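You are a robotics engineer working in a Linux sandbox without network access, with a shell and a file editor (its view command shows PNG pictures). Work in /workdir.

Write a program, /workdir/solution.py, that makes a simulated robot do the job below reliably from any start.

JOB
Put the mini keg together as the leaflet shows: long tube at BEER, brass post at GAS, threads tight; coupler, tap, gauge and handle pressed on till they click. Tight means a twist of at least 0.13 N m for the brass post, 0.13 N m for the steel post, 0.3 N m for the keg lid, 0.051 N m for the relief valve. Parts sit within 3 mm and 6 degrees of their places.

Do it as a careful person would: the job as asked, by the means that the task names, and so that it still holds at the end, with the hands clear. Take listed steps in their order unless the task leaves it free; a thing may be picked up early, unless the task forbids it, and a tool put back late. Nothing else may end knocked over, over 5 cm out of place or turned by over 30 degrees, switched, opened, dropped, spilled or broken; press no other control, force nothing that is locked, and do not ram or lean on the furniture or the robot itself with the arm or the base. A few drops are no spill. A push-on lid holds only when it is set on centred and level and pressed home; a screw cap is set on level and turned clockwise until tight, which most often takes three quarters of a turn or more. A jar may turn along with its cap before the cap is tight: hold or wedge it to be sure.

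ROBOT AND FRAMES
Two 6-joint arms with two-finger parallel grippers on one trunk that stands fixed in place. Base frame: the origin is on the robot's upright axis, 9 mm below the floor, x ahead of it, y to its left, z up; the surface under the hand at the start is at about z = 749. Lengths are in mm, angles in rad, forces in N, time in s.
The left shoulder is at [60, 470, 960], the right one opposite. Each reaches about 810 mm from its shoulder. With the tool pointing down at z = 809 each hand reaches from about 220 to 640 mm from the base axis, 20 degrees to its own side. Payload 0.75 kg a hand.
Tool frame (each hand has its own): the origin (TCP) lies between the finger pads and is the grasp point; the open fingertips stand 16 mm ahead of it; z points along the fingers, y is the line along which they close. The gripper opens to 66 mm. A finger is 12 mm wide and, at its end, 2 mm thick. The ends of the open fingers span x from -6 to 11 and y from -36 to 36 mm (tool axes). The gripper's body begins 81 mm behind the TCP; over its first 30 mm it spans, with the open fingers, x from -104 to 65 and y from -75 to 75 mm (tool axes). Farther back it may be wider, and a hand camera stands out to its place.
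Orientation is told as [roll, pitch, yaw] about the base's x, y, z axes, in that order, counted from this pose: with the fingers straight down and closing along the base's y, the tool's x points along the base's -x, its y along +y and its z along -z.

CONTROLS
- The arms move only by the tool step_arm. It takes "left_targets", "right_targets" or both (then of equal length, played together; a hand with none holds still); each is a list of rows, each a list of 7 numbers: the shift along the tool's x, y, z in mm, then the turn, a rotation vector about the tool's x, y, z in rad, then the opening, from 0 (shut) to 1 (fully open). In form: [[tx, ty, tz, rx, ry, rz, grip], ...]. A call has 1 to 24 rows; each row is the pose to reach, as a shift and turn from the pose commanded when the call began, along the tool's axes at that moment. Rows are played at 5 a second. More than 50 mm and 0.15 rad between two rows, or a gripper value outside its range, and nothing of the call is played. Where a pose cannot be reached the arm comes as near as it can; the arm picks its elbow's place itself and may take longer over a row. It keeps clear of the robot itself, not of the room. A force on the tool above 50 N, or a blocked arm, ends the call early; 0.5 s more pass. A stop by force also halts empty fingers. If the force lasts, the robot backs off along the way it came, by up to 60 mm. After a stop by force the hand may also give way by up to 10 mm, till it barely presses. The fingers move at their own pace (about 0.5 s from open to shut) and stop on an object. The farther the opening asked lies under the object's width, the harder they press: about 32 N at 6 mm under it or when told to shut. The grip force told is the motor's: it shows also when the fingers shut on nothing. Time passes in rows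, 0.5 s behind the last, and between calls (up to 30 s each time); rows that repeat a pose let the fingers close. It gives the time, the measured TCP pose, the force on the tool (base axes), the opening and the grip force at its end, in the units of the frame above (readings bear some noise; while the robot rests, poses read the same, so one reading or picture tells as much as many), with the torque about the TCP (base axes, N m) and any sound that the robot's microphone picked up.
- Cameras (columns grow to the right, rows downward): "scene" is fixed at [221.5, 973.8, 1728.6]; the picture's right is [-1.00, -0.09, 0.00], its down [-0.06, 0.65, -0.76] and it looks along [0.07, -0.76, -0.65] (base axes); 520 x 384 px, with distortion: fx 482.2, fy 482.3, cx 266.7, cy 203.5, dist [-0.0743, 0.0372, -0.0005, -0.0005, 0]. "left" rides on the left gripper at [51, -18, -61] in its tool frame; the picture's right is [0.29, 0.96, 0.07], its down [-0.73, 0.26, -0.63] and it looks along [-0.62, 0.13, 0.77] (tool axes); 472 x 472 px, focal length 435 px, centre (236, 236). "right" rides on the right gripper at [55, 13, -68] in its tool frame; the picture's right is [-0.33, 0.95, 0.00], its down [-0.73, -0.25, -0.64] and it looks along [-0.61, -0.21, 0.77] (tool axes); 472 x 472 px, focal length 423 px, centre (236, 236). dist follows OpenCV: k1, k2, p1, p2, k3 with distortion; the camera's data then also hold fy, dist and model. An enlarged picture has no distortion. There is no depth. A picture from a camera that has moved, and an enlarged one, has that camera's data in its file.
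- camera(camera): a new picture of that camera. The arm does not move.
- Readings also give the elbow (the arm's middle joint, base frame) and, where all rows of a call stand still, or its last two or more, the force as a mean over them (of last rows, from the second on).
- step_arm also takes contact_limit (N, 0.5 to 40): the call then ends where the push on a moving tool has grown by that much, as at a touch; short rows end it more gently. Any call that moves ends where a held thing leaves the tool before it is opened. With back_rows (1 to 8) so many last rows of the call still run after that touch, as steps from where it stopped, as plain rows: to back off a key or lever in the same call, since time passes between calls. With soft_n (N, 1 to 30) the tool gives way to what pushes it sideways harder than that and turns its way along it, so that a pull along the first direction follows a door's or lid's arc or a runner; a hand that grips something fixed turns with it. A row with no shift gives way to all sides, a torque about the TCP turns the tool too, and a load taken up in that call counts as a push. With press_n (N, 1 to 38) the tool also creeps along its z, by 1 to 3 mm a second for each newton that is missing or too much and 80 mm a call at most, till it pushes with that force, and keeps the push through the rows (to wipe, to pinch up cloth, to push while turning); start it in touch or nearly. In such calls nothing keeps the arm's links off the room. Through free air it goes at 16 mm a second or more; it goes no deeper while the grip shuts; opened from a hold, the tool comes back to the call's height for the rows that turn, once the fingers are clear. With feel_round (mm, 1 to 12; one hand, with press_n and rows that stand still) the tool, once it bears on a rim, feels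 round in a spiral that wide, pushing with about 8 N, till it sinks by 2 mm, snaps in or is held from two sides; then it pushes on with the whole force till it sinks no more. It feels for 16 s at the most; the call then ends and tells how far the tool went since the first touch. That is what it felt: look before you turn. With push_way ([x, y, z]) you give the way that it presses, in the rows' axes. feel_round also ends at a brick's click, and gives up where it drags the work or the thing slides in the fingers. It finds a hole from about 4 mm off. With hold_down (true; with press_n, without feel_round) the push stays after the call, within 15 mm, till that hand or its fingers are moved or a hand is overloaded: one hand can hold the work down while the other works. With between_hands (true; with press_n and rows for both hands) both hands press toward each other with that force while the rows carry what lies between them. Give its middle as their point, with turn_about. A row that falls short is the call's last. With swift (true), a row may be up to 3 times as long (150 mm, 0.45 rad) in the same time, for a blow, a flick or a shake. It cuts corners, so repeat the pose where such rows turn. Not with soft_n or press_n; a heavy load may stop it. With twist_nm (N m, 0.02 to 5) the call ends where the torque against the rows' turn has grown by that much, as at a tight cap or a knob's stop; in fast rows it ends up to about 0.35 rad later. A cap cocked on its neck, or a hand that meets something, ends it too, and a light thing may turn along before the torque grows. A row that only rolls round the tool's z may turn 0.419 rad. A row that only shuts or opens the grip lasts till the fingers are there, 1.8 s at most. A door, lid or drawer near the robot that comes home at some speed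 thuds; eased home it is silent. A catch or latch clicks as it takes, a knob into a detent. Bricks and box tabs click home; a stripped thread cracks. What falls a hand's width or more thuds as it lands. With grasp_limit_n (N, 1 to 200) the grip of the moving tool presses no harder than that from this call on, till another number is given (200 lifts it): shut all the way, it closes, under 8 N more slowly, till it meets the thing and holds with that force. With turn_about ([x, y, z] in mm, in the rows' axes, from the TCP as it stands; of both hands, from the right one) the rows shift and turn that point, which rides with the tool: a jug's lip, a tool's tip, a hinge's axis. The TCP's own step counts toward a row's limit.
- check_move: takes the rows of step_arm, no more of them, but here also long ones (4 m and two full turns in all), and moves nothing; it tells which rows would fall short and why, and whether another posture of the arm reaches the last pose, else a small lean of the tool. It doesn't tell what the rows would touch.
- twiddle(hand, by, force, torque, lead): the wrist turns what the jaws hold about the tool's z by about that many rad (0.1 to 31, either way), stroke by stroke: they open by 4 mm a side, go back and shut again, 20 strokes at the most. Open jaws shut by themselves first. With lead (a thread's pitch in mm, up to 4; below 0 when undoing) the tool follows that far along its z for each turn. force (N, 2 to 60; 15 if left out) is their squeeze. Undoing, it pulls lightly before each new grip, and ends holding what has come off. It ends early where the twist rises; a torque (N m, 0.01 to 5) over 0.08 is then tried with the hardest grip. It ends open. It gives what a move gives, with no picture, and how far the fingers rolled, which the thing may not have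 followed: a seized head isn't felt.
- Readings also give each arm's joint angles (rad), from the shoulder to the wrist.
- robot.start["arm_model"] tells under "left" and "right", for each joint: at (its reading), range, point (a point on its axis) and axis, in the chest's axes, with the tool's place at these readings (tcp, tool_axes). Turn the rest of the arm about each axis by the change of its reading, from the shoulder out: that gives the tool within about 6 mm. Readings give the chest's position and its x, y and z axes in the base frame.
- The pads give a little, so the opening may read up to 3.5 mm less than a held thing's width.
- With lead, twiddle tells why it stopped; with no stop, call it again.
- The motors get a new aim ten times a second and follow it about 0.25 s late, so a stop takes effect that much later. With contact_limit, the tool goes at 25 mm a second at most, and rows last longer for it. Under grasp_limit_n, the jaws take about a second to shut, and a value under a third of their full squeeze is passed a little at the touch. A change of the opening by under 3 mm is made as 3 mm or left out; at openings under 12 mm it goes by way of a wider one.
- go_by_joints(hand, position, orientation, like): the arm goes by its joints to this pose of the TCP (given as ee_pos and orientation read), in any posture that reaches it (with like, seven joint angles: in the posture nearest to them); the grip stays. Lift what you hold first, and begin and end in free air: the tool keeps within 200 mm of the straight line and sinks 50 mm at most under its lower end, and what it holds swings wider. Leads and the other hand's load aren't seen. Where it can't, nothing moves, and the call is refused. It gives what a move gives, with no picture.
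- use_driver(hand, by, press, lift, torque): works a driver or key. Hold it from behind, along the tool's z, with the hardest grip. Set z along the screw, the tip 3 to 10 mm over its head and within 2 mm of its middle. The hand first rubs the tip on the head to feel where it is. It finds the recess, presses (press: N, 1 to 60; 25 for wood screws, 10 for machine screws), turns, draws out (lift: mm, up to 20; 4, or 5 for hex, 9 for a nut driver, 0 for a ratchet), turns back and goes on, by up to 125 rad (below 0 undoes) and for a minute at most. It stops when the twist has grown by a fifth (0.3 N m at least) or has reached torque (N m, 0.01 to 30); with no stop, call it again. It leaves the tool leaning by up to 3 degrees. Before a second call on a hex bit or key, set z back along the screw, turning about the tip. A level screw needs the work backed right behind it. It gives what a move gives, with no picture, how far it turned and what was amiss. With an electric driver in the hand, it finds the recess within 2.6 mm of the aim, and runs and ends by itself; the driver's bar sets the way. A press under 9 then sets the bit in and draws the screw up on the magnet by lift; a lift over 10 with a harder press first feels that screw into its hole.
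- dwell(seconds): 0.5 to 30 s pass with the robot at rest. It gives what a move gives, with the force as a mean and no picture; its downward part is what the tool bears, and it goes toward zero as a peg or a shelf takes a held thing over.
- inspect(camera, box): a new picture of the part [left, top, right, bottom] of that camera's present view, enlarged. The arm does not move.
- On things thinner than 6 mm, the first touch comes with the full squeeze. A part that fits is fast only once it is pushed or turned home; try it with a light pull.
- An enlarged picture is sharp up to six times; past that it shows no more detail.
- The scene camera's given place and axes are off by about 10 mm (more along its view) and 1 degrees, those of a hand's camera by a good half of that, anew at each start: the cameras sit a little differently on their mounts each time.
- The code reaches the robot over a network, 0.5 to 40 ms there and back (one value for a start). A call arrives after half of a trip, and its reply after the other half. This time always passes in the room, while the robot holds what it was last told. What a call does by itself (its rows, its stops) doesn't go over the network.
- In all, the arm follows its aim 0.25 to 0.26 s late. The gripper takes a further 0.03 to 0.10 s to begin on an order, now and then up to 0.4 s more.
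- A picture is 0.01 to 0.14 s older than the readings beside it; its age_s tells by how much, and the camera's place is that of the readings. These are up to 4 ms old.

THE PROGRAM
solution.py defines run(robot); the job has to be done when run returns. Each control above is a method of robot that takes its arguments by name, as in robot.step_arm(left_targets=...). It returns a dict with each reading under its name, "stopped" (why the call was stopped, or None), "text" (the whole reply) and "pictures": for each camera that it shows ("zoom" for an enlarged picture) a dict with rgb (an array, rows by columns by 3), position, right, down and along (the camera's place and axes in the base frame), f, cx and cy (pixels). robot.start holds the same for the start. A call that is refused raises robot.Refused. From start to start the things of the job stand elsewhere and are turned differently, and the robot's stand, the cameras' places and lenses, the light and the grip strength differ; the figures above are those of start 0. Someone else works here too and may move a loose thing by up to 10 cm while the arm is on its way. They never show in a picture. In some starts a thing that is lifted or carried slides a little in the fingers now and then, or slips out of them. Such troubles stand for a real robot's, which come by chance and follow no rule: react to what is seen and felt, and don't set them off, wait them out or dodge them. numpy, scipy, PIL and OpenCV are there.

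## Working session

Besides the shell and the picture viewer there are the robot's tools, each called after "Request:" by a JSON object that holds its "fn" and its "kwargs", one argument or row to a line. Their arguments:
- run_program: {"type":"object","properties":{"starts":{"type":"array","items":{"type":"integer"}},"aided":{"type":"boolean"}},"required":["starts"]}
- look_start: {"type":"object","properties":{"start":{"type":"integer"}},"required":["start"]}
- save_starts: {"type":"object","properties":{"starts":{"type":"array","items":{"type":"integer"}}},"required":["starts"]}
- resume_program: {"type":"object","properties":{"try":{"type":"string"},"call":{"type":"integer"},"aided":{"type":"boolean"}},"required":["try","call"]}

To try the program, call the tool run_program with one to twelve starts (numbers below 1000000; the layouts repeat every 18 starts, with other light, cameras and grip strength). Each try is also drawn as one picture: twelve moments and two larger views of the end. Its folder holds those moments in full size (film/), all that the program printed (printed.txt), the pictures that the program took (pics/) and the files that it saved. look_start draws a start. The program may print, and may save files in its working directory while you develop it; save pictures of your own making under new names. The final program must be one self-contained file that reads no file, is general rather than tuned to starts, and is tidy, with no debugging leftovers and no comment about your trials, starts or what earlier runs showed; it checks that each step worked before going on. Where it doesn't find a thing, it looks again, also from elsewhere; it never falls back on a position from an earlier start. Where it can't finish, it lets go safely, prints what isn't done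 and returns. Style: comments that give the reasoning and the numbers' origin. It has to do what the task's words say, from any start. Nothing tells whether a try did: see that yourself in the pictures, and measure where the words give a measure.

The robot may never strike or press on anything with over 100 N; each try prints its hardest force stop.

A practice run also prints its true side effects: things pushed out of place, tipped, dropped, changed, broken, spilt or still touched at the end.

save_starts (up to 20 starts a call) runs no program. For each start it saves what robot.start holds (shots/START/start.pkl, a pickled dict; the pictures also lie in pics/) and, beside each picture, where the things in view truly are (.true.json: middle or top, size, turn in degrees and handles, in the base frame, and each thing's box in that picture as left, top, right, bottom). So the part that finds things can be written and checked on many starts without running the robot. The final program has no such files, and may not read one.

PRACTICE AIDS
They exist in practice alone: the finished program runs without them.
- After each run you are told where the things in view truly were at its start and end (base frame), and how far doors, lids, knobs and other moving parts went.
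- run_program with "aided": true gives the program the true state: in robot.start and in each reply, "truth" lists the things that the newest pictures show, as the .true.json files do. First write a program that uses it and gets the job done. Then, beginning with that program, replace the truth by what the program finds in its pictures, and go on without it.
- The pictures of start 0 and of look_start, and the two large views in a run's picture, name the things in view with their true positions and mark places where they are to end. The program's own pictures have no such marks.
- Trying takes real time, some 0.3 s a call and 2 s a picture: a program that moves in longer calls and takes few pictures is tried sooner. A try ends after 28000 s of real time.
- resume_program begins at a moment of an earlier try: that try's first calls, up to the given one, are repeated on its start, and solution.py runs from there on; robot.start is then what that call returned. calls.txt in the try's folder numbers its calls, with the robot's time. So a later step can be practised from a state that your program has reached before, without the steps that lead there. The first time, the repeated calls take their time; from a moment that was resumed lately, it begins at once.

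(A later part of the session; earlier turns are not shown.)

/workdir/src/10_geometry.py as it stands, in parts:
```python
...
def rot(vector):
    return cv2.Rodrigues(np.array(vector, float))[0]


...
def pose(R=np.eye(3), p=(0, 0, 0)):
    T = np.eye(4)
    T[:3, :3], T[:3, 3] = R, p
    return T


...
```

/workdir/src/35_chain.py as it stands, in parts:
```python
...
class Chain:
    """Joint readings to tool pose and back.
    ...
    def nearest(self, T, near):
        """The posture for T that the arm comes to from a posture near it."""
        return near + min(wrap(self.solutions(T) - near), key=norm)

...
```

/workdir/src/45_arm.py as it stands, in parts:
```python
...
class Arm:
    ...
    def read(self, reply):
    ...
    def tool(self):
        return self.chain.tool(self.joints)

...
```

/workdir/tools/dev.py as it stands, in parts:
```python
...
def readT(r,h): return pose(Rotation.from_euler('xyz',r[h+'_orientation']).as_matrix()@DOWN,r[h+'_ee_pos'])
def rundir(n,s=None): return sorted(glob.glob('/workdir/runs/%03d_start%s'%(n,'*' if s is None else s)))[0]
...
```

```bash
cd /workdir && cut -c1-220 runs/021_start7/log.txt | head -150; ls runs/021_start7 runs/021_start7/pics | head -120
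```

```text
#82 165 examine short tube 0.801 [324.814 325.516 735.064] [-0.004  0.007  1.   ]
#82 165 plan short tube 237 262 1.411 tilt 0.873 14.548 [-0.073  0.611  1.983 -0.672  1.264 -0.424] [-0.617  0.557  1.398 -0.934  1.198 -1.345]
#84 168 relook 0.894 [ 0.277 -0.399 -0.081 -0.006  0.001  0.   ]
#85 170    settle [-1.368  0.02  -0.085] [0.    3.119 0.    0.    4.681 0.   ]
#86 171    settle [ 1.035  0.785 -0.113] [ 2.38   0.     0.     0.    -4.519  0.   ]
#87 172    settle [0.023 0.075 1.22 ] [ 0.    -3.236  0.     0.     2.816  0.   ]
#89 174    settle [-0.258  0.897 -0.22 ] [0.    0.    0.    4.751 0.    0.   ]
#91 176 take short tube 13.3 14.548 32.8
#98 186   keg 0.729 [ 0.429  0.102  0.289 -0.    -0.     0.003]
#98 186   part 0.772 113.508 [ 1.141  0.858  0.245  0.008 -0.014  0.   ] in keg [-63.214  -2.513  25.389]
#99 188    settle [-0.738 -0.683 -0.149] [ 0.     1.829  0.    -4.889  1.763  0.   ]
#100 189    settle [0.766 0.397 0.84 ] [1.532 0.    0.    0.    0.    0.   ]
#101 190    settle [ 1.157 -0.588  1.434] [ 0.    -3.08   0.     0.    -4.722  0.   ]
#102 191    settle [ 0.628 -0.795  1.062] [ 0.     0.     0.    -3.573 -3.072  0.   ]
#103 192 hover True [ 0.128  0.31  -0.348]
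#107 192   keg 0.731 [-0.135  0.033  0.06   0.    -0.    -0.002]
#107 192   part 0.75 122.206 [-2.878 -3.116 -1.39  -0.051  0.049  0.   ] in keg [-60.462   2.35   12.253]
#108 194 CHECKPOINT hover short tube0 108
#109 195    settle [ 0.859 -0.448  0.182] [ 0.    0.    0.    0.   -3.84  0.  ]
#110 196    settle [ 0.859 -0.448  0.182] [ 0.    0.    0.    0.   -3.84  0.  ]
#111 197    settle [-0.292  0.87  -1.518] [0.    1.811 0.    4.157 2.057 0.   ]
#112 198    settle [-0.596  0.494 -0.844] [0.    0.    0.    1.695 2.671 0.   ]
#113 199    settle [-0.596  0.494 -0.844] [0.    0.    0.    1.695 2.671 0.   ]
#114 200    settle [ 0.114 -1.067  1.418] [ 0.     0.     0.    -5.355 -1.775  0.   ]
#115 201    settle [0.691 0.26  0.741] [1.274 0.    0.    0.    0.    0.   ]
#116 202    settle [0.361 0.122 1.638] [ 0.    -3.182  0.     1.534  0.     0.   ]
#117 203    settle [-0.237 -0.485  1.207] [ 0.     0.     0.    -3.308  0.     0.   ]
#118 204    settle [-0.555 -0.382  0.809] [ 0.     0.     0.    -3.375  1.648  0.   ]
#119 204 hover False [ 0.378 -1.241  1.398]
#120 206 sink [-62.282   0.715   9.426] lag 0.633 [-4.4  2.5  1.3]
#121 208 sink [-62.247   4.116   9.606] lag 7.836 [ 2.2 -0.7 10.7]
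#127 212 SEEN short tube 0.19 [-62.58    0.609 -41.155] [-0.111 -0.082 -2.09 ]
#128 212 TRUTH short tube [([370.0, 34.0, 908.0], 113.0, 105, [892.0, 924.0])]
#129 214 CHECKPOINT short tube0 129
#134 225 examine long tube 0.734 [533.877 379.664 738.493] [ 0.001 -0.001  1.   ]
#134 225 plan long tube 153 77 1.497 tilt 0.873 8.502 [ 0.143  0.623  1.513 -0.897  1.306 -1.021] [-0.824  0.413  1.707 -0.979  1.142 -1.168]
#136 227 relook 0.874 [-0.033 -0.364  0.227 -0.001  0.001 -0.   ]
#137 229    settle [-0.521  0.391 -0.758] [0.   0.   0.   4.63 0.   0.  ]
#138 230    settle [ 0.565 -0.22   3.108] [ 0.    -6.871  0.     0.     0.     0.   ]
#139 231    settle [ 0.723 -0.422  0.724] [ 0.     0.     0.    -5.201  0.     0.   ]
#142 234 take long tube 7.1 8.502 33.3
#149 246   keg 0.739 [-0.279 -0.234 -0.022  0.    -0.    -0.003]
#149 246   part 0.846 21.812 [ 0.585  1.02   0.7    0.007 -0.004 -0.   ] in keg [58.253 -1.086 31.676]
#150 249    settle [-0.427  0.835 -1.782] [0.    4.024 0.    1.434 2.231 0.   ]
#151 250 hover True [-0.074  0.113 -1.06 ]
#155 250   keg 0.719 [ 0.133  0.352 -0.073 -0.    -0.     0.001]
#155 250   part 0.85 30.503 [-0.076 -0.421 -1.8   -0.001  0.002 -0.001] in keg [62.911  0.744 11.371]
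#156 252 CHECKPOINT hover long tube0 156
#156 252    settle [0.289 0.597 2.787] [ 0.    -6.06   0.     2.349  1.736  0.   ]
#157 253    settle [ 0.574 -0.186 -0.407] [ 0.     0.     0.     0.    -2.051  0.   ]
#158 254    settle [ 0.28  -0.394 -0.286] [ 0.     0.     0.     0.    -1.629  0.   ]
#159 255    settle [ 0.28  -0.394 -0.186] [ 0.     0.     0.     0.    -1.595  0.   ]
#160 256    settle [ 0.281 -0.493 -0.186] [ 0.     0.     0.     0.    -1.794  0.   ]
#161 256    settle [ 0.281 -0.493 -0.186] [ 0.     0.     0.     0.    -1.794  0.   ]
#162 257    settle [ 0.281 -0.493 -0.186] [ 0.     0.     0.     0.    -1.794  0.   ]
#163 258    settle [-2.179  1.17  -0.058] [ 0.     0.     0.    -1.182  8.183  0.   ]
#164 259    settle [ 0.873 -0.79  -0.261] [ 0.     0.     0.     0.    -4.005  0.   ]
#165 260    settle [-1.091  1.589  0.101] [0.    0.    0.    2.354 6.098 0.   ]
#166 261 hover False [-1.08  -0.009  0.211]
#167 263 sink [62.868 -0.823  8.999] lag 1.341 [ 1.8 -0.9  3.9]
#168 265 sink [62.363  0.1   -0.025] lag -1.78 [-0.2 -0.3  0.9]
#169 268 sink [ 62.384  -0.082 -22.184] lag 0.145 [ 0.8 -0.5  1.8]
#170 271 sink [ 62.681  -0.307 -45.064] lag -0.518 [ 1.8 -1.6  2.3]
#171 274 sink [ 63.236   0.309 -66.964] lag 0.435 [ 1.4 -1.3  1.7]
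#172 276 sink [ 63.352   0.908 -89.227] lag 0.464 [ 2.9 -0.5  1.7]
#173 278 sink [ 63.537   0.811 -99.387] lag 0.029 [0.4 1.5 1.9]
#179 281 SEEN long tube 0.606 [  62.844   -0.142 -130.057] [0.    0.002 2.618]
#180 281 TRUTH long tube [([249.0, 32.0, 830.0], -94.0, 0, [750.0, 910.0])]
#181 283 CHECKPOINT long tube0 181
#186 296 examine poppet 0.687 [556.437 263.881 760.55 ] [0.001 0.003 1.   ]
#186 296 plan poppet 191 210 1.707 tilt 0.175 11.777 [-0.341  0.79   1.274 -0.172  1.    -1.926] [-0.864  0.592  1.129 -0.131  1.307 -2.197]
#188 299 relook 0.787 [-0.204 -0.049 -0.144 -0.     0.001  0.   ]
#190 302    settle [1.552 0.305 2.349] [ 0.    -4.714  0.     4.332 -2.761  0.   ]
#191 303    settle [-0.666  1.117  0.839] [ 0.    -1.776  0.     4.702  4.564  0.   ]
#193 305 take poppet 10.5 11.777 32.7
#201 318   keg 0.68 [ 0.355 -0.027  0.269  0.     0.     0.   ]
#201 318   part 0.592 88.208 [0.124 0.386 1.099 0.012 0.004 0.   ] in keg [-62.707  -0.421  32.254]
#203 322    settle [-1.661 -1.027 -1.585] [ 0.     3.458  0.    -8.66   0.     0.   ]
#204 323    settle [-1.72  -0.851 -1.304] [ 0.     2.958  0.    -8.347  1.777  0.   ]
#205 324    settle [-1.21  -1.424 -1.197] [ 0.     2.649  0.    -8.356 -1.577  0.   ]
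#206 325    settle [-1.357 -0.701 -1.518] [ 0.     3.245  0.    -6.64   0.     0.   ]
#207 326    settle [-0.86  -0.069 -1.953] [ 0.     3.684  0.    -3.132  1.599  0.   ]
#208 327    settle [ 0.147  0.019 -2.289] [ 0.     4.214  0.     0.    -1.235  0.   ]
#209 328    settle [ 0.147  0.019 -2.289] [ 0.     4.214  0.     0.    -1.235  0.   ]
#210 329    settle [-0.085  0.322 -2.188] [0.    4.082 0.    0.    0.    0.   ]
#211 330    settle [-1.193  1.22  -1.802] [0.    2.939 0.    0.    7.099 0.   ]
#212 331 hover False [ 1.502 -0.919  1.401]
#216 331   keg 0.695 [ 0.07  -0.116  0.131  0.    -0.     0.   ]
#216 331   part 0.159 105.749 [-0.717 -1.864 -2.876  0.056 -0.015 -0.001] in keg [-63.373   2.631  14.345]
#217 332 CHECKPOINT hover poppet0 217
#217 332    settle [-0.711  2.688  1.605] [ 0.    -3.983  0.     5.987 11.082  0.   ]
#218 333    settle [1.845 1.286 0.371] [ 0.     0.     0.    10.023 -1.121  0.   ]
#220 336    settle [-1.488 -0.465  3.418] [ 0.    -5.758  0.    -6.629  4.225  0.   ]
#221 336    settle [-0.502 -0.56   2.075] [ 0.    -3.606  0.    -3.531  0.     0.   ]
#222 337    settle [ 0.597 -0.87   1.469] [ 0.    -2.532  0.     0.    -4.112  0.   ]
#223 338    settle [2.18  1.128 0.274] [ 0.     0.     0.    10.637 -2.706  0.   ]
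#224 339    settle [1.646 1.513 0.293] [ 0.    0.    0.   10.03  0.    0.  ]
#225 340    settle [1.496 1.62  0.296] [ 0.    -1.2    0.     9.858  0.     0.   ]
#226 341    settle [-0.122  0.378  0.692] [ 0.    -1.373  0.     0.     1.755  0.   ]
#227 342 hover False [ 0.222 -0.377 -0.691]
#228 344 sink [-65.676  -0.938   9.929] lag 1.134 [ 2.9 -0.3  2.9]
#229 345 sink [-65.896  -0.728   9.416] lag 2.387 [ 9.  -5.   2.7]
#230 346 sink [-65.919  -0.712   9.096] lag 3.281 [4.3 2.7 7.6]
#231 348 sink [-66.232  -0.533   8.861] lag 3.911 [ 5.3  2.  10.6]
#232 349   >> step_arm None {'left hand out of reach, approached as far as the arm can': "row 1 (row 1: the arm can't take that pose from this posture; short by 0.0 mm and 0.052 rad)"}
#237 351 SEEN poppet 0.136 [-65.25    4.493  13.947] [0.045 0.461 2.908]
#238 351 TRUTH poppet [([393.0, 78.0, 901.0], 78.0, 90, [893.0, 909.0]), ([568.0, 202.0, 775.0], -32.0, 0, [761.0, 789.0])]
#239 353 CHECKPOINT poppet0 239
#245 367 examine poppet 0.634 [568.116 206.297 760.403] [-0.001 -0.     1.   ]
#245 367 plan poppet 164 280 1.735 tilt 0.175 11.777 [-0.461  0.852  1.153 -0.081  0.975 -2.636] [-1.105  0.375  1.487 -0.14   1.171 -2.153]
#247 370 relook 0.789 [ 0.083  0.043 -0.155 -0.001  0.003 -0.   ]
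#248 372    settle [1.031 0.437 0.923] [ 0.    -1.845  0.     4.736  0.     0.   ]
#249 373    settle [-1.874  0.29  -1.878] [ 0.     3.877  0.    -2.959  5.717  0.   ]
#250 374    settle [-1.254  1.121 -1.686] [0.    3.475 0.    2.81  4.827 0.   ]
#251 375    settle [-0.721  1.026 -0.782] [0.    0.    0.    3.996 5.15  0.   ]
#252 376    settle [ 2.174 -1.774  2.698] [ 0.    -5.683  0.    -3.937 -8.266  0.   ]
#253 377    settle [-1.263  1.111 -1.683] [0.    3.472 0.    2.728 4.853 0.   ]
#254 378    settle [ 1.311 -0.224  1.668] [ 0.    -3.307  0.     0.    -3.526  0.   ]
#255 379    settle [-1.045  0.897 -1.672] [0.    3.32  0.    2.126 3.627 0.   ]
#256 380    settle [ 0.571 -1.378  1.08 ] [ 0.    -2.275  0.    -5.685 -3.296  0.   ]
#257 381    settle [-0.861  1.416 -2.283] [0.    4.334 0.    5.188 3.035 0.   ]
#259 383    settle [ 1.333 -0.556  1.749] [ 0.    -3.512  0.     0.    -3.849  0.   ]
#260 384    settle [-0.364  1.319 -1.3  ] [0.    2.512 0.    5.966 0.    0.   ]
#261 385    settle [-1.185  0.022  1.03 ] [ 0.    -1.931  0.    -2.51   5.229  0.   ]
#263 387 take poppet 10.5 11.777 33.1
#272 406   keg 0.636 [-0.562  0.156 -0.232  0.    -0.     0.001]
#272 406   part 0.482 88.451 [ 0.049  0.002  0.823  0.006 -0.006  0.   ] in keg [61.016  1.185 34.156]
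#273 408    settle [-0.053 -0.658 -0.654] [ 0.     0.     0.    -1.783 -2.599  0.   ]
#274 409    settle [-0.124 -0.834  1.152] [ 0.    -2.122  0.    -2.621 -2.492  0.   ]
#275 410    settle [ 0.317 -0.425  0.23 ] [ 0.     0.     0.     0.    -2.264  0.   ]
#276 411    settle [ 0.416 -0.425  0.23 ] [ 0.    0.    0.    0.   -2.49  0.  ]
#277 412    settle [ 0.416 -0.425  0.23 ] [ 0.    0.    0.    0.   -2.49  0.  ]
#278 413    settle [-0.644  1.652 -1.497] [0.    2.72  0.    0.    7.296 0.   ]
#279 414    settle [ 1.059  0.183 -0.892] [ 0.     0.     0.     4.92  -1.883  0.   ]
#280 415 hover True [-0.101  0.381 -0.24 ]
#284 415   keg 0.658 [ 0.026 -0.061 -0.216  0.    -0.     0.001]
#284 415   part 0.491 84.555 [-0.262 -0.189 -1.607 -0.04   0.004  0.001] in keg [63.018 -0.044 14.321]
#285 417 CHECKPOINT hover poppet1 285
#285 417    settle [ 0.39  -0.3    1.631] [ 0.    -3.491  0.     0.    -1.277  0.   ]
#286 418    settle [ 0.37  -0.855  1.444] [ 0.    -2.855  0.     0.    -3.568  0.   ]
#287 419    settle [-0.413  0.384 -0.684] [0.   0.   0.   0.   2.17 0.  ]
#288 420    settle [-0.421  0.355 -1.477] [0.    3.174 0.    0.    1.668 0.   ]
#289 421    settle [-0.353 -0.97   0.75 ] [ 0.     0.     0.    -3.757 -2.718  0.   ]
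#290 422    settle [-0.358  0.953  1.609] [ 0.    -3.637  0.     0.     4.969  0.   ]
#291 423    settle [ 1.429 -1.683  1.929] [ 0.    -3.625  0.     1.737 -8.91   0.   ]
#292 424    settle [ 0.181 -1.181  1.547] [ 0.    -3.028  0.    -2.113 -4.341  0.   ]
#293 425 hover True [-0.439  0.076  0.193]
#294 426 sink [62.418  1.648 10.512] lag 0.903 [-0.2  1.5  0.7]
#295 428 sink [63.335  0.325  7.412] lag -0.095 [-2.8  6.3 -2. ]
#301 431 SEEN poppet 0.639 [63.085  0.395  7.224] [0.002 0.003 2.356]
runs/021_start7:
calls.pkl
calls.txt
ck_brass_post0.pkl
ck_hover_brass_post0.pkl
ck_hover_long_tube0.pkl
ck_hover_poppet0.pkl
ck_hover_poppet1.pkl
ck_hover_short_tube0.pkl
ck_hover_steel_post0.pkl
ck_long_tube0.pkl
ck_poppet0.pkl
ck_poppet1.pkl
ck_short_tube0.pkl
ck_steel_post0.pkl
film
film.png
log.txt
pics
printed.txt
solution.py

runs/021_start7/pics:
101_zoom.json
101_zoom.png
105_zoom.json
105_zoom.png
107_zoom.json
107_zoom.png
120_zoom.json
120_zoom.png
121_zoom.json
121_zoom.png
122_zoom.json
122_zoom.png
123_zoom.json
123_zoom.png
129_zoom.json
129_zoom.png
130_zoom.json
130_zoom.png
131_zoom.json
131_zoom.png
132_zoom.json
132_zoom.png
151_zoom.json
151_zoom.png
152_zoom.json
152_zoom.png
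153_zoom.json
153_zoom.png
154_zoom.json
154_zoom.png
155_scene.json
155_scene.png
159_zoom.json
159_zoom.png
162_zoom.json
162_zoom.png
164_zoom.json
164_zoom.png
175_zoom.json
175_zoom.png
176_zoom.json
176_zoom.png
177_zoom.json
177_zoom.png
178_zoom.json
178_zoom.png
182_zoom.json
182_zoom.png
183_zoom.json
183_zoom.png
184_zoom.json
184_zoom.png
185_zoom.json
185_zoom.png
208_zoom.json
208_zoom.png
209_zoom.json
209_zoom.png
210_zoom.json
210_zoom.png
211_zoom.json
211_zoom.png
212_scene.json
212_scene.png
216_zoom.json
216_zoom.png
218_zoom.json
218_zoom.png
221_zoom.json
221_zoom.png
232_zoom.json
232_zoom.png
233_zoom.json
233_zoom.png
234_zoom.json
234_zoom.png
235_zoom.json
235_zoom.png
247_zoom.json
247_zoom.png
248_zoom.json
248_zoom.png
249_zoom.json
249_zoom.png
250_zoom.json
250_zoom.png
269_zoom.json
269_zoom.png
270_zoom.json
270_zoom.png
272_zoom.json
272_zoom.png
273_zoom.json
273_zoom.png
274_scene.json
274_scene.png
279_zoom.json
```

```bash
cd /workdir && for f in exp/e8.py exp/e9.py exp/e14.py exp/e5.py exp/e6.py; do echo "## $f"; cut -c1-230 $f | head -30; done; grep -v settle runs/021_start7/log.txt | tail -32 | cut -c1-200; cat tools/mt.py tools/dev.py tools/lay3.py
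```

```text
## exp/e8.py
def main(robot,room):
    room=boot(robot); checkpoint('cal',room)
    a=room.arms[1]; out=[]
    back=inv(a.ideal.tool(a.command))
    for q5 in np.arange(-3,3.1,0.5):
        for sg in (1,-1):
            q=a.command.copy(); Q=[]
            for t in np.linspace(0,1,5)[1:]:
                Q.append(q+t*np.array([0,0,0,0,(1.0 if sg>0 else 0.3)-q[4],q5]))
            for q4 in (np.linspace(1.2,2.2,11) if sg>0 else np.r_[-0.3,-0.7,np.linspace(-1,-1.8,9)]):
                p=Q[-1].copy(); p[4]=q4; Q.append(p)
            rows=[[*(back@T)[:3,3],*rotvec(back@T),0.6] for T in a.ideal.tool(np.array(Q))]
            try: out.append((q5,sg,robot.check_move(right_targets=np.array(rows).tolist())['text']))
            except robot.Refused as e: out.append((q5,sg,str(e)))
    for o in out: log(o)
## exp/e9.py
def probe(robot,a,pts,R):
    back=inv(a.ideal.tool(a.command))
    rows=[[*(back@pose(R,p))[:3,3],*rotvec(back@pose(R,p)),0.0] for p in pts]
    return robot.check_move(**{a.side+'_targets':np.array(rows).tolist()})['text'][-150:]
def best(a,T):
    return min(a.chain.postures(T),key=lambda q:norm(q-a.joints))
def main(robot,room):
    L,R=room.arms; keg=room.keg
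    for a in room.arms: a.signs=np.array([-a.sign, 1, 1, -a.sign, 1, -a.sign])
    R.grip(0); R.jump(R.joints)
    for y in (-250,-100,50):
        for x in (120,170,190,200,210,220,230,240):
            log(x,y,probe(robot,R,[(300,y,1000),(x,y,1000)]+[(x,y,z) for z in np.arange(900,730,-10)],DOWN))
    a=L; a.grip(66); s=room.scale
    T=pose(rz(heading(keg.T[:3,0])+np.pi)@DOWN,keg.place+EZ*18.5)
    a.travel(best(a,shifted(T,EZ*30))); a.line(T,4,2); log('err',difference(a.tool,T),a.force)
    a.grip(0); log(a.width,a.reply['left_grasp_force'],a.force)
    for dz in (3,6,10,20,30):
        a.line(shifted(T,EZ*dz),4,3); log(dz,difference(a.tool,T),a.force,a.torque,a.width); robot.camera(camera='scene'); log(robot.truth['mini keg'])
    T2=nudged(T,np.array([70,0,0,0,0,-0.7]))
    a.line(shifted(T2,EZ*30),8,3); log(a.force); robot.camera(camera='scene'); log(robot.truth['mini keg'])
    a.line(T2,4,3); log(a.force); a.grip(66); a.line(shifted(T2,EZ*60),8,3); log(a.force); park(a)
## exp/e14.py
def goj(a,c):
    a.command=c.copy(); T=a.ideal.tool(c)
    a.read(a.robot.go_by_joints(hand=a.side, position=T[:3, 3].tolist(), like=np.insert(c * a.signs, 2, 0).tolist(),orientation=Rotation.from_matrix(T[:3, :3] @ DOWN).as_euler("xyz").tolist()))
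def main(robot,room):
    room=Room(); L,a=[Arm(robot,s,room) for s in('left','right')]
    q=a.chain.postures(pose(rz(0.45)@DOWN,[450,-280,1000]))[0]; a.travel(q); out=[]
    c=q.copy(); goj(a,c-0.05); goj(a,c)
    for j in range(6):
        for d in (1,-1):
            for i in range(14):
                c[j]+=d*(0.001 if d>0 else [.001,.005,.002,.001,.001,.001][j]); goj(a,c); out.append(('g',j,c.copy(),a.joints.copy(),a.reply['clock']))
    pickle.dump(out,open('out.pkl','wb'))
## exp/e5.py
def main(b):
    rng=np.random.default_rng(0); h='right'
    band=np.array([3,19,12,4,6,6])*1e-3
    for T in (pose(rz(0.45)@DOWN,[450,-280,960]),pose(rz(1.2)@ry(-1.3)@rz(3.0)@DOWN,[480,-250,1000])):
        b.go(h,T); q0=ik(h,T); print(q0)
        for name,sg,extra,back,fwd in (('a',[1,1,1,1,1,1],0.015,2,[1]),('b',[-1,1,-1,-1,-1,-1],0.015,2,[1]),('c',[1,1,1,1,1,1],0.015,2,[.5,.7,.85,1,1]),('d',[1,-1,1,1,1,1],0.008,2,[1])):
            E=[];P=[]
            for i in range(8):
                q=q0+rng.uniform(-1,1,6)*0.006; d=np.array(sg)*(2*band+extra)
                b.play(h,[fk(h,q-d)]*back+[fk(h,q-d*(1-t)) for t in fwd])
                E.append((ik(h,b.T(h),q)-q)*1e3); P.append((b.T(h)-b.cmd[h])[:3,3])
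            a=b.T(h); b.call('dwell',seconds=2)
            print(name,np.mean(E,0).round(1),np.std(E,0).round(1),np.std(P,0).round(2),'creep',(b.T(h)-a)[:3,3].round(1))
## exp/e6.py
def main(b):
    h='right'
    T=pose(rz(0.45)@DOWN,[450,-280,960])
    b.go(h,T); q=ik(h,T)
    for i in range(20): b.play(h,[fk(h,q)])
    for j in range(5):
        q[j]+=[0,.03,.015,0,0][j]
        for i in range(40):
            q[j]+=0.001
            b.play(h,[fk(h,q)]*2)
    for k in range(4):
        b.play(h,[fk(h,q-0.05)]*2+[fk(h,q)])
        for i in range(9): b.play(h,[fk(h,q)])
#321 466 take brass post 19.4 20.526 32.5
#328 479   keg 0.676 [ 0.41  -0.011  0.074  0.    -0.     0.001]
#328 479   part 0.598 283.745 [ 0.212 -0.115  0.655  0.005 -0.001  0.016] in keg [-62.262  -0.621  47.888]
#336 488 hover True [-0.018 -0.383  0.293]
#340 488   keg 0.686 [-0.233 -0.042  0.123  0.     0.     0.001]
#340 488   part 0.591 266.409 [-0.093 -0.096 -0.111 -0.004  0.    -0.007] in keg [-62.956   0.563  36.227]
#341 490 CHECKPOINT hover brass post0 341
#351 500 hover False [-0.469  0.282  0.341]
#352 501 sink [-62.134  -0.418  30.663] lag 0.476 [-0.7  0.7  0.4]
#353 503 sink [-63.473  -0.287  23.774] lag -0.251 [ 1.2 -0.9  0.9]
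#354 505 sink [-60.523   3.427  10.902] lag 3.258 [ 0.5 -2.6  8.8]
#355 507 sink [-61.368   3.844  10.591] lag 6.166 [-1.2 -2.9 15.3]
#361 511 SEEN brass post 0.193 [-61.25    2.22   14.334] [ 0.074 -0.08  -0.123]
#362 511 TRUTH brass post [([379.0, 10.0, 907.0], -22.0, 95, [888.0, 926.0])]
#363 512 CHECKPOINT brass post0 363
#368 526 examine steel post 0.517 [426.476 277.181 746.471] [-1.     0.003 -0.003]
#368 526 plan steel post 24 279 1.606 tilt 1.396 20.526 [-0.602  0.698  1.597  0.151  0.981  0.64 ] [-1.616  0.518  1.883  1.564  1.346 -2.365]
#370 528 relook 0.545 [ 0.37  -0.441 -0.305 -0.005 -0.003  0.009]
#379 539 take steel post 19.4 20.526 32.6
#387 553   keg 0.821 [ 0.011 -0.04  -0.008 -0.     0.     0.001]
#387 553   part 0.641 363.712 [-0.347 -0.002 -0.216 -0.007 -0.005 -0.   ] in keg [64.221 -0.862 49.267]
#391 559 hover True [-0.332 -0.143 -0.334]
#395 559   keg 0.8 [-0.007 -0.055 -0.025 -0.     0.    -0.001]
#395 559   part 0.634 361.344 [-0.123  0.215 -0.216  0.01   0.008 -0.003] in keg [63.203  0.08  35.706]
#396 561 CHECKPOINT hover steel post0 396
#396 561 hover True [-0.441  0.048 -0.526]
#397 563 sink [62.48  -1.208 28.542] lag -1.036 [-0.4  1.2  1.3]
#398 564 sink [62.231  0.439 22.989] lag 0.772 [ 0.3 -2.5  1.7]
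#399 566 sink [62.387  0.776 10.73 ] lag 3.832 [-1.6  1.6  5.3]
#405 570 SEEN steel post 0.605 [62.676 -0.16   6.511] [ 0.01  -0.006  2.881]
#406 570 TRUTH steel post [([249.0, 32.0, 920.0], 170.0, 0, [903.0, 938.0])]
#407 572 CHECKPOINT steel post0 407
#!/usr/bin/env python3
"""mt.py RUN cols size pattern-or-numbers... -> /tmp/m.png (turned upright)"""
import sys,glob,cv2,numpy as np,os
run=sorted(glob.glob('/workdir/runs/%s_*'%sys.argv[1].zfill(3)))[0]; cols=int(sys.argv[2]); sz=int(sys.argv[3])
fs=[]
allf=sorted(glob.glob(run+'/pics/*.png'),key=lambda f:int(os.path.basename(f).split('_')[0]))
for a in sys.argv[4:]:
    if a.startswith('last'): fs+=allf[-int(a[4:]):]
    elif '-' in a:
        lo,hi=map(int,a.split('-')); fs+=[f for f in allf if lo<=int(os.path.basename(f).split('_')[0])<=hi]
    elif a.isdigit(): fs+=[f for f in allf if int(os.path.basename(f).split('_')[0])==int(a)]
    else: fs+=[f for f in allf if a in os.path.basename(f)]
ims=[]
for f in fs:
    i=cv2.imread(f)
    if 'scene' not in f and i.shape[0]==i.shape[1]: i=i[::-1,::-1]
    i=cv2.resize(i,(sz,sz),interpolation=cv2.INTER_AREA); cv2.putText(i,os.path.basename(f)[:-4],(3,14),0,0.5,(0,255,255),1); ims.append(i)
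while len(ims)%cols: ims.append(np.zeros_like(ims[0]))
cv2.imwrite('/tmp/m.png',np.vstack([np.hstack(ims[r:r+cols]) for r in range(0,len(ims),cols)]))
print(len(fs))
import glob,pickle,sys,time,json,os
for _f in sorted(glob.glob('/workdir/src/*.py')): exec(compile(open(_f).read(),_f,'exec'))
exec(open('/workdir/tools/pl.py').read())
np.set_printoptions(precision=3,suppress=True,linewidth=200)
def campose(p):
    R=np.array([p['right'],p['down'],p['along']]).T
    u,_,v=np.linalg.svd(R); return pose(u@v,p['position'])
def readT(r,h): return pose(Rotation.from_euler('xyz',r[h+'_orientation']).as_matrix()@DOWN,r[h+'_ee_pos'])
def rundir(n,s=None): return sorted(glob.glob('/workdir/runs/%03d_start%s'%(n,'*' if s is None else s)))[0]
def draw(pic,items,text='',size=None,flip=True):
    k=2; im=cv2.resize(pic.rgb[...,::-1],None,fx=k,fy=k,interpolation=cv2.INTER_CUBIC)
    for it,c in zip(items,[(0,255,0),(255,0,255),(255,255,0),(0,128,255)]*9):
        for u in pic.outline(*it)[1]: cv2.circle(im,(int(((u[0]+.5)*k-.5)*8),int(((u[1]+.5)*k-.5)*8)),12,c,-1,cv2.LINE_AA,3)
    if flip: im=im[::-1,::-1]
    im=cv2.resize(im,(size or 472,)*2,interpolation=cv2.INTER_AREA)
    for i,t in enumerate(text.split('\n')): cv2.putText(im,t,(3,14+15*i),0,.45,(0,255,255))
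    return im
exec(open('/workdir/tools/dev.py').read())
import collections
def things(s):
    T={}
    for c in ('scene','left','right'):
        for t in json.load(open(f'/workdir/shots/{s}/pics/000_{c}.true.json'))['things']: T[(t['name'],tuple(t['centre']))]=t
    return list(T.values())
S=sorted(int(x) for x in os.listdir('/workdir/shots')); LAY={}
tilts=collections.defaultdict(collections.Counter); var=[]
for l in range(18):
    U=[]
    for s in S:
        if s%18!=l: continue
        for t in things(s):
            tilts[t['name']][t['tilt']]+=1
            m=[u for u in U if u['name']==t['name'] and (t['name']!='poppet' or norm(np.subtract(u['centre'],t['centre']))<20)]
            if not m: U.append(t)
            elif norm(np.subtract(m[0]['centre'],t['centre']))>8 or abs(m[0]['tilt']-t['tilt'])>5 or abs(wrap(np.radians(m[0]['yaw']-t['yaw'])))>.2: var.append((s,t['name'],m[0]['centre'],t['centre'],m[0]['tilt'],t['tilt'],m[0]['yaw'],t['yaw']))
    LAY[l]=U
pickle.dump(LAY,open('/workdir/exp/lay.pkl','wb'))
print({k:dict(v) for k,v in tilts.items()}); print([len(LAY[l]) for l in LAY]); print(len(var)); [print(v) for v in var[:14]]
ims=[]
for l,U in LAY.items():
    k=.36; im=np.full((250,500,3),255,np.uint8); f=lambda x,y:(int(250-y*k),int(250-(x-160)*k))
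    for y in(470,-470): cv2.circle(im,f(60,y),int(565*k),(200,230,200),1)
    for t in U:
        x,y,z=t['centre']; n=t['name']
        if n in('mini keg','keg lid','lid seal'): cv2.circle(im,f(x,y),int(t['size'][0]/2*k),(0,0,200) if 'seal' in n else (0,0,0),1)
        elif n in('tube rack','drying board','mini keg leaflet'):
            P=[f(*(rz(np.radians(t['yaw']))@[a*t['size'][0]/2,b*t['size'][1]/2,0]+[x,y,0])[:2]) for a,b in((1,1),(1,-1),(-1,-1),(-1,1))]; cv2.polylines(im,[np.array(P)],True,(0,120,200))
        else:
            cv2.circle(im,f(x,y),4,(200,0,0),-1); cv2.putText(im,{'short gas tube':'s','long dip tube':'L','poppet':'p','brass post':'Br','steel post':'St','gas coupler':'Co','beer tap':'Ta','relief valve':'V','pressure gauge':'G','tap handle':'H'}[n]+('^' if t['tilt']==0 and n[-4:] not in('tube','ppet') else ''),f(x+8,y-10),0,.4,(120,0,0))
        if n=='mini keg':
            d=63*t['size'][0]/183*rz(np.radians(t['yaw']))[:2,0]; cv2.circle(im,f(x+d[0],y+d[1]),4,(0,0,0),-1); cv2.circle(im,f(x-d[0],y-d[1]),4,(0,200,230),-1)
    cv2.putText(im,str(l),(3,15),0,.55,(0,0,255)); cv2.rectangle(im,(0,0),(499,249),(150,)*3); ims.append(im)
grid(ims,3)
```

```bash
cd /workdir && cat tools/pl.py && python3 tools/lay3.py | head -3 && ls -t /tmp/*.png | head -3
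```

```text
import numpy as np, cv2
COL=[(200,0,0),(0,0,220),(0,150,0),(0,140,220),(160,0,160),(90,90,90)]
def panel(series,title='',w=500,h=300,line=True):
    im=np.full((h,w,3),255,np.uint8)
    X=np.concatenate([np.asarray(s[0],float) for s in series]);Y=np.concatenate([np.asarray(s[1],float) for s in series])
    x0,x1,y0,y1=X.min(),X.max()+1e-9,Y.min(),Y.max()+1e-9
    f=lambda x,y:(int(50+(x-x0)/(x1-x0)*(w-60)),int(h-20-(y-y0)/(y1-y0)*(h-40)))
    for t in np.linspace(0,1,5):
        y=y0+t*(y1-y0); cv2.line(im,f(x0,y),f(x1,y),(225,)*3); cv2.putText(im,'%.3g'%y,(0,f(x0,y)[1]),0,0.35,(0,0,0))
        x=x0+t*(x1-x0); cv2.line(im,f(x,y0),f(x,y1),(225,)*3); cv2.putText(im,'%.3g'%x,(f(x,y0)[0]-15,h-4),0,0.35,(0,0,0))
    for s,c in zip(series,COL):
        P=[f(x,y) for x,y in zip(*s)]
        for p in P: cv2.circle(im,p,2,c,-1)
        if line:
            for a,b in zip(P,P[1:]): cv2.line(im,a,b,c)
    cv2.putText(im,title,(60,12),0,0.45,(0,0,0)); return im
def grid(ims,cols,path='/tmp/m.png'):
    ims=list(ims)
    while len(ims)%cols: ims.append(np.zeros_like(ims[0]))
    cv2.imwrite(path,np.vstack([np.hstack(ims[r:r+cols]) for r in range(0,len(ims),cols)]))
{'mini keg': {0: 64}, 'short gas tube': {0: 62}, 'poppet': {0: 115}, 'long dip tube': {0: 63}, 'lid seal': {0: 64}, 'brass post': {90: 59, 0: 4}, 'gas coupler': {93: 64}, 'steel post': {90: 60, 0: 4}, 'beer tap': {94: 64}, 'keg lid': {0: 62}, 'relief valve': {90: 60}, 'pressure gauge': {90: 63}, 'tap handle': {86: 61, 87: 3}, 'tube rack': {0: 53}, 'drying board': {0: 50}, 'mini keg leaflet': {0: 7}}
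[16, 17, 16, 16, 16, 17, 17, 16, 17, 16, 16, 17, 16, 16, 16, 16, 17, 15]
6
/tmp/m.png
/tmp/m1.png
/tmp/m0.png
```

View /tmp/m.png

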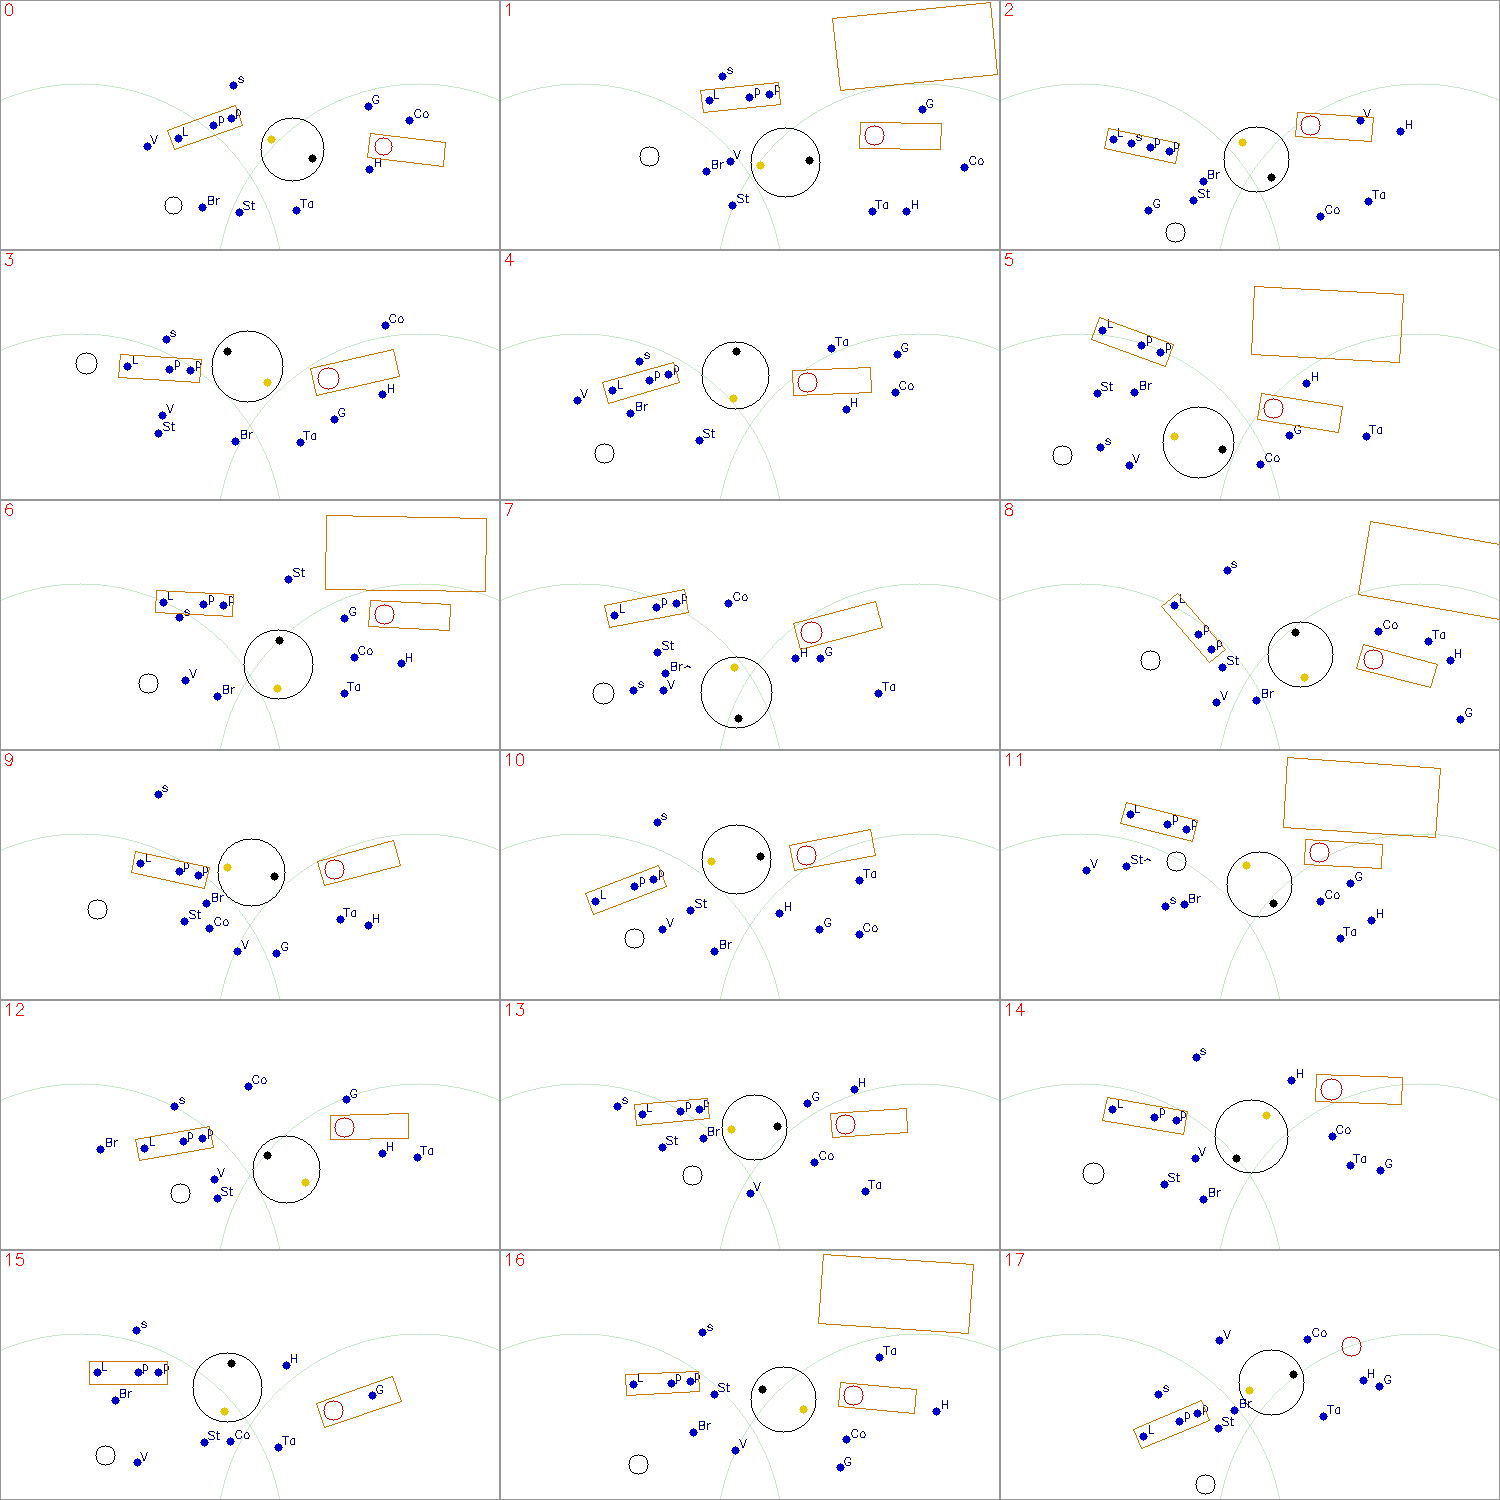

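View /workdir/start0/pics/000_scene.png

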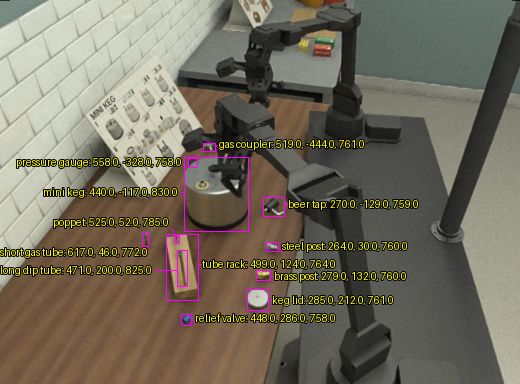

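```bash
cd /workdir && cat > /tmp/a.py <<'E'
exec(open('/workdir/tools/dev.py').read())
calls,looks=pickle.load(open(rundir(21)+'/calls.pkl','rb'))
C={c[0]:c for c in calls}; ch=Chain(np.array([60,470,960.])); sg=np.array([-1,1,1,-1,1,-1])
def q(n):
    r=C[n][3]; return ch.nearest(readT(r,'left'),np.delete(r['left_joint angles'],2)*sg)
for n in list(range(110,121))+list(range(157,168))+list(range(286,295))+list(range(342,353))+[397]:
    c=C[n]; row=np.array(c[2]['left_targets'][-1]); q0=q(n-1); T=ch.tool(q0)@pose(rot(row[3:6]),row[:3])
    print(n,((ch.nearest(T,q0)-q0)*1e3).round(1),((q(n)-q0)*1e3).round(1))
E
python3 /tmp/a.py
```

```text
110 [ 0.   0.   0.  -0.  -4.6  0. ] [0. 0. 0. 0. 0. 0.]
111 [ 0.   0.   0.  -0.  -1.9  0. ] [-1.1  0.4 -6.4  0.8 -0.9 -2.5]
112 [-0.2 39.9  0.8  3.1  9.1  0.3] [-1.4  1.3 -3.3  7.2  0.1 -8.6]
113 [ 0.   0.   0.   3.2  1.7 -0. ] [0. 0. 0. 0. 0. 0.]
114 [ 0.   0.   0.   0.8  1.3 -0. ] [ 0.1  3.6 -1.8  7.1  6.2 -1.4]
115 [ 0.   0.   0.  -8.6 -6.1 -0. ] [-0.3  0.2  1.1 -7.8 -1.2  0.9]
116 [ 3.9 -0.   0.   0.1 -0.  -0. ] [ 0.7  2.7 -1.5 -0.1  1.   0.7]
117 [  0.  -35.9  -1.    6.4   0.4  -0.4] [-0.7 -2.  -1.2  6.7 -0.6 -1.3]
118 [ 0.   0.   0.  -6.7 -0.  -0. ] [ 0.1 -0.4 -0.8  0.2 -0.6 -2.2]
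119 [ 0.   0.   0.  -1.7  7.7  0. ] [  0.5  -2.1   1.2 -10.2  -0.7  10.2]
120 [ 0.  51.1 -0.2 -0.   0.1 -0. ] [ 1.2 12.8  1.  -3.5  3.3  3.4]
157 [ -0.  -42.9  -0.1   3.7   0.3  -0.1] [ 0.1 -8.1  0.3  1.8  4.1  1.6]
158 [ 0.  0.  0.  0. -7. -0.] [-0.4  0.1 -0.9  2.1 -0.1 -1.2]
159 [ 0.   0.  -0.   0.  -0.6 -0. ] [ 0.   0.1  0.3 -0.1 -0.2  0.2]
160 [ 0.   0.   0.   0.  -0.9 -0. ] [ 0.2 -0.2  0.4 -0.   0.   0.2]
161 [ 0.  0.  0.  0. -1. -0.] [0. 0. 0. 0. 0. 0.]
162 [ 0.   0.   0.   0.  -0.9 -0. ] [0. 0. 0. 0. 0. 0.]
163 [ 0.   0.   0.   0.  -0.9 -0. ] [ -1.7  -1.2   0.4   2.9 -11.5  -0.8]
164 [ 0.   0.   0.  -2.5  9.3  0. ] [-0.3 -2.1  3.  -1.1  8.3 -1.9]
165 [ 0.   0.   0.   0.1 -9.9 -0. ] [ 0.3  0.9  1.4 -3.5 -9.9  5.2]
166 [0.  0.  0.  4.9 9.1 0. ] [ 0.7  0.5 -1.  -0.9 10.8  0.8]
167 [-0.2 49.2  0.2 -0.  -0.1  0.2] [-0.3 10.2  0.8  5.2 -0.2  5.4]
286 [  0.1 -38.6  -0.8   0.1   1.4  -0.1] [-0.2 -1.   0.3  1.9  1.8 -1. ]
287 [ 0.  -1.6 -0.   0.  -2.2 -0. ] [  0.5  -6.4   3.9  -1.1 -10.2   0.4]
288 [ 0.   0.   0.  -0.   4.9  0. ] [-0.3 -0.3 -2.4  1.   3.4 -0. ]
289 [-0.  38.7  0.1 -0.1  2.1  0.1] [ 0.3  3.4  1.5  2.2  2.5 -0.8]
290 [ 0.   0.   0.  -5.7 -8.3  0. ] [ 0.   2.   1.  -4.8 -9.  -1.8]
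291 [ -0.1 -38.9  -0.5   0.1   8.2  -0.1] [ 0.3  0.4 -0.6 -1.4 14.7  4.8]
292 [ -0.   -1.6  -0.    5.8 -10.    0. ] [-0.7 -2.3  2.4  5.3 -7.5 -1.8]
293 [ 0.  -2.3 -0.1 -6.3 -3.6 -0. ] [ 1.  -2.1 -1.7 -5.8 -0.6  3.5]
294 [-0.  52.2  1.3  0.2 -0.8  0. ] [-0.1 13.9 -0.9 -0.3 -9.9 -2. ]
342 [0.  0.  0.  7.1 6.4 0. ] [ 0.2  0.1 -1.2 -0.5  1.6  2.1]
343 [-0.   0.   0.   0.5  1.7 -0. ] [ 0.  -0.7  1.3  6.9  8.8 -2.6]
344 [  0.    0.    0.   -8.8 -10.5  -0. ] [ -0.1   0.3  -1.  -10.6 -11.    5.9]
345 [ 0.  -0.   0.   8.4  8.3 -0. ] [ 0.1  0.5 -0.9  6.4 12.9 -0.7]
346 [ 0.   0.   0.  -0.1 -9.4  0. ] [ -0.4  -0.4   0.3   3.6 -10.1  -3. ]
347 [ 0.   0.   0.  -5.6  6.5 -0. ] [ 0.8 -0.3  0.9 -8.7  4.3  3.6]
348 [ 0.   0.   0.   6.2 -8.2  0. ] [-0.2  0.1 -0.3  6.2 -5.1 -4.8]
349 [ 0.   0.   0.  -7.4  7.2 -0. ] [ 0.3 -0.7  1.4 -4.9 -2.   2.5]
350 [ 0.   0.   0.   0.   0.5 -0. ] [0. 0. 0. 0. 0. 0.]
351 [ 0.   0.   0.   0.   1.3 -0. ] [-0.5  0.6 -1.2  1.7  6.1 -1.3]
352 [ 0.2 49.8  0.3  0.1 -0.2 -0. ] [ 0.7 11.   2.6 -2.8 -2.1  3. ]
397 [ 0.2 51.3  0.5  0.  -0.  -0.2] [ 0.6 19.3  1.9  0.8  4.5 -7.6]
```

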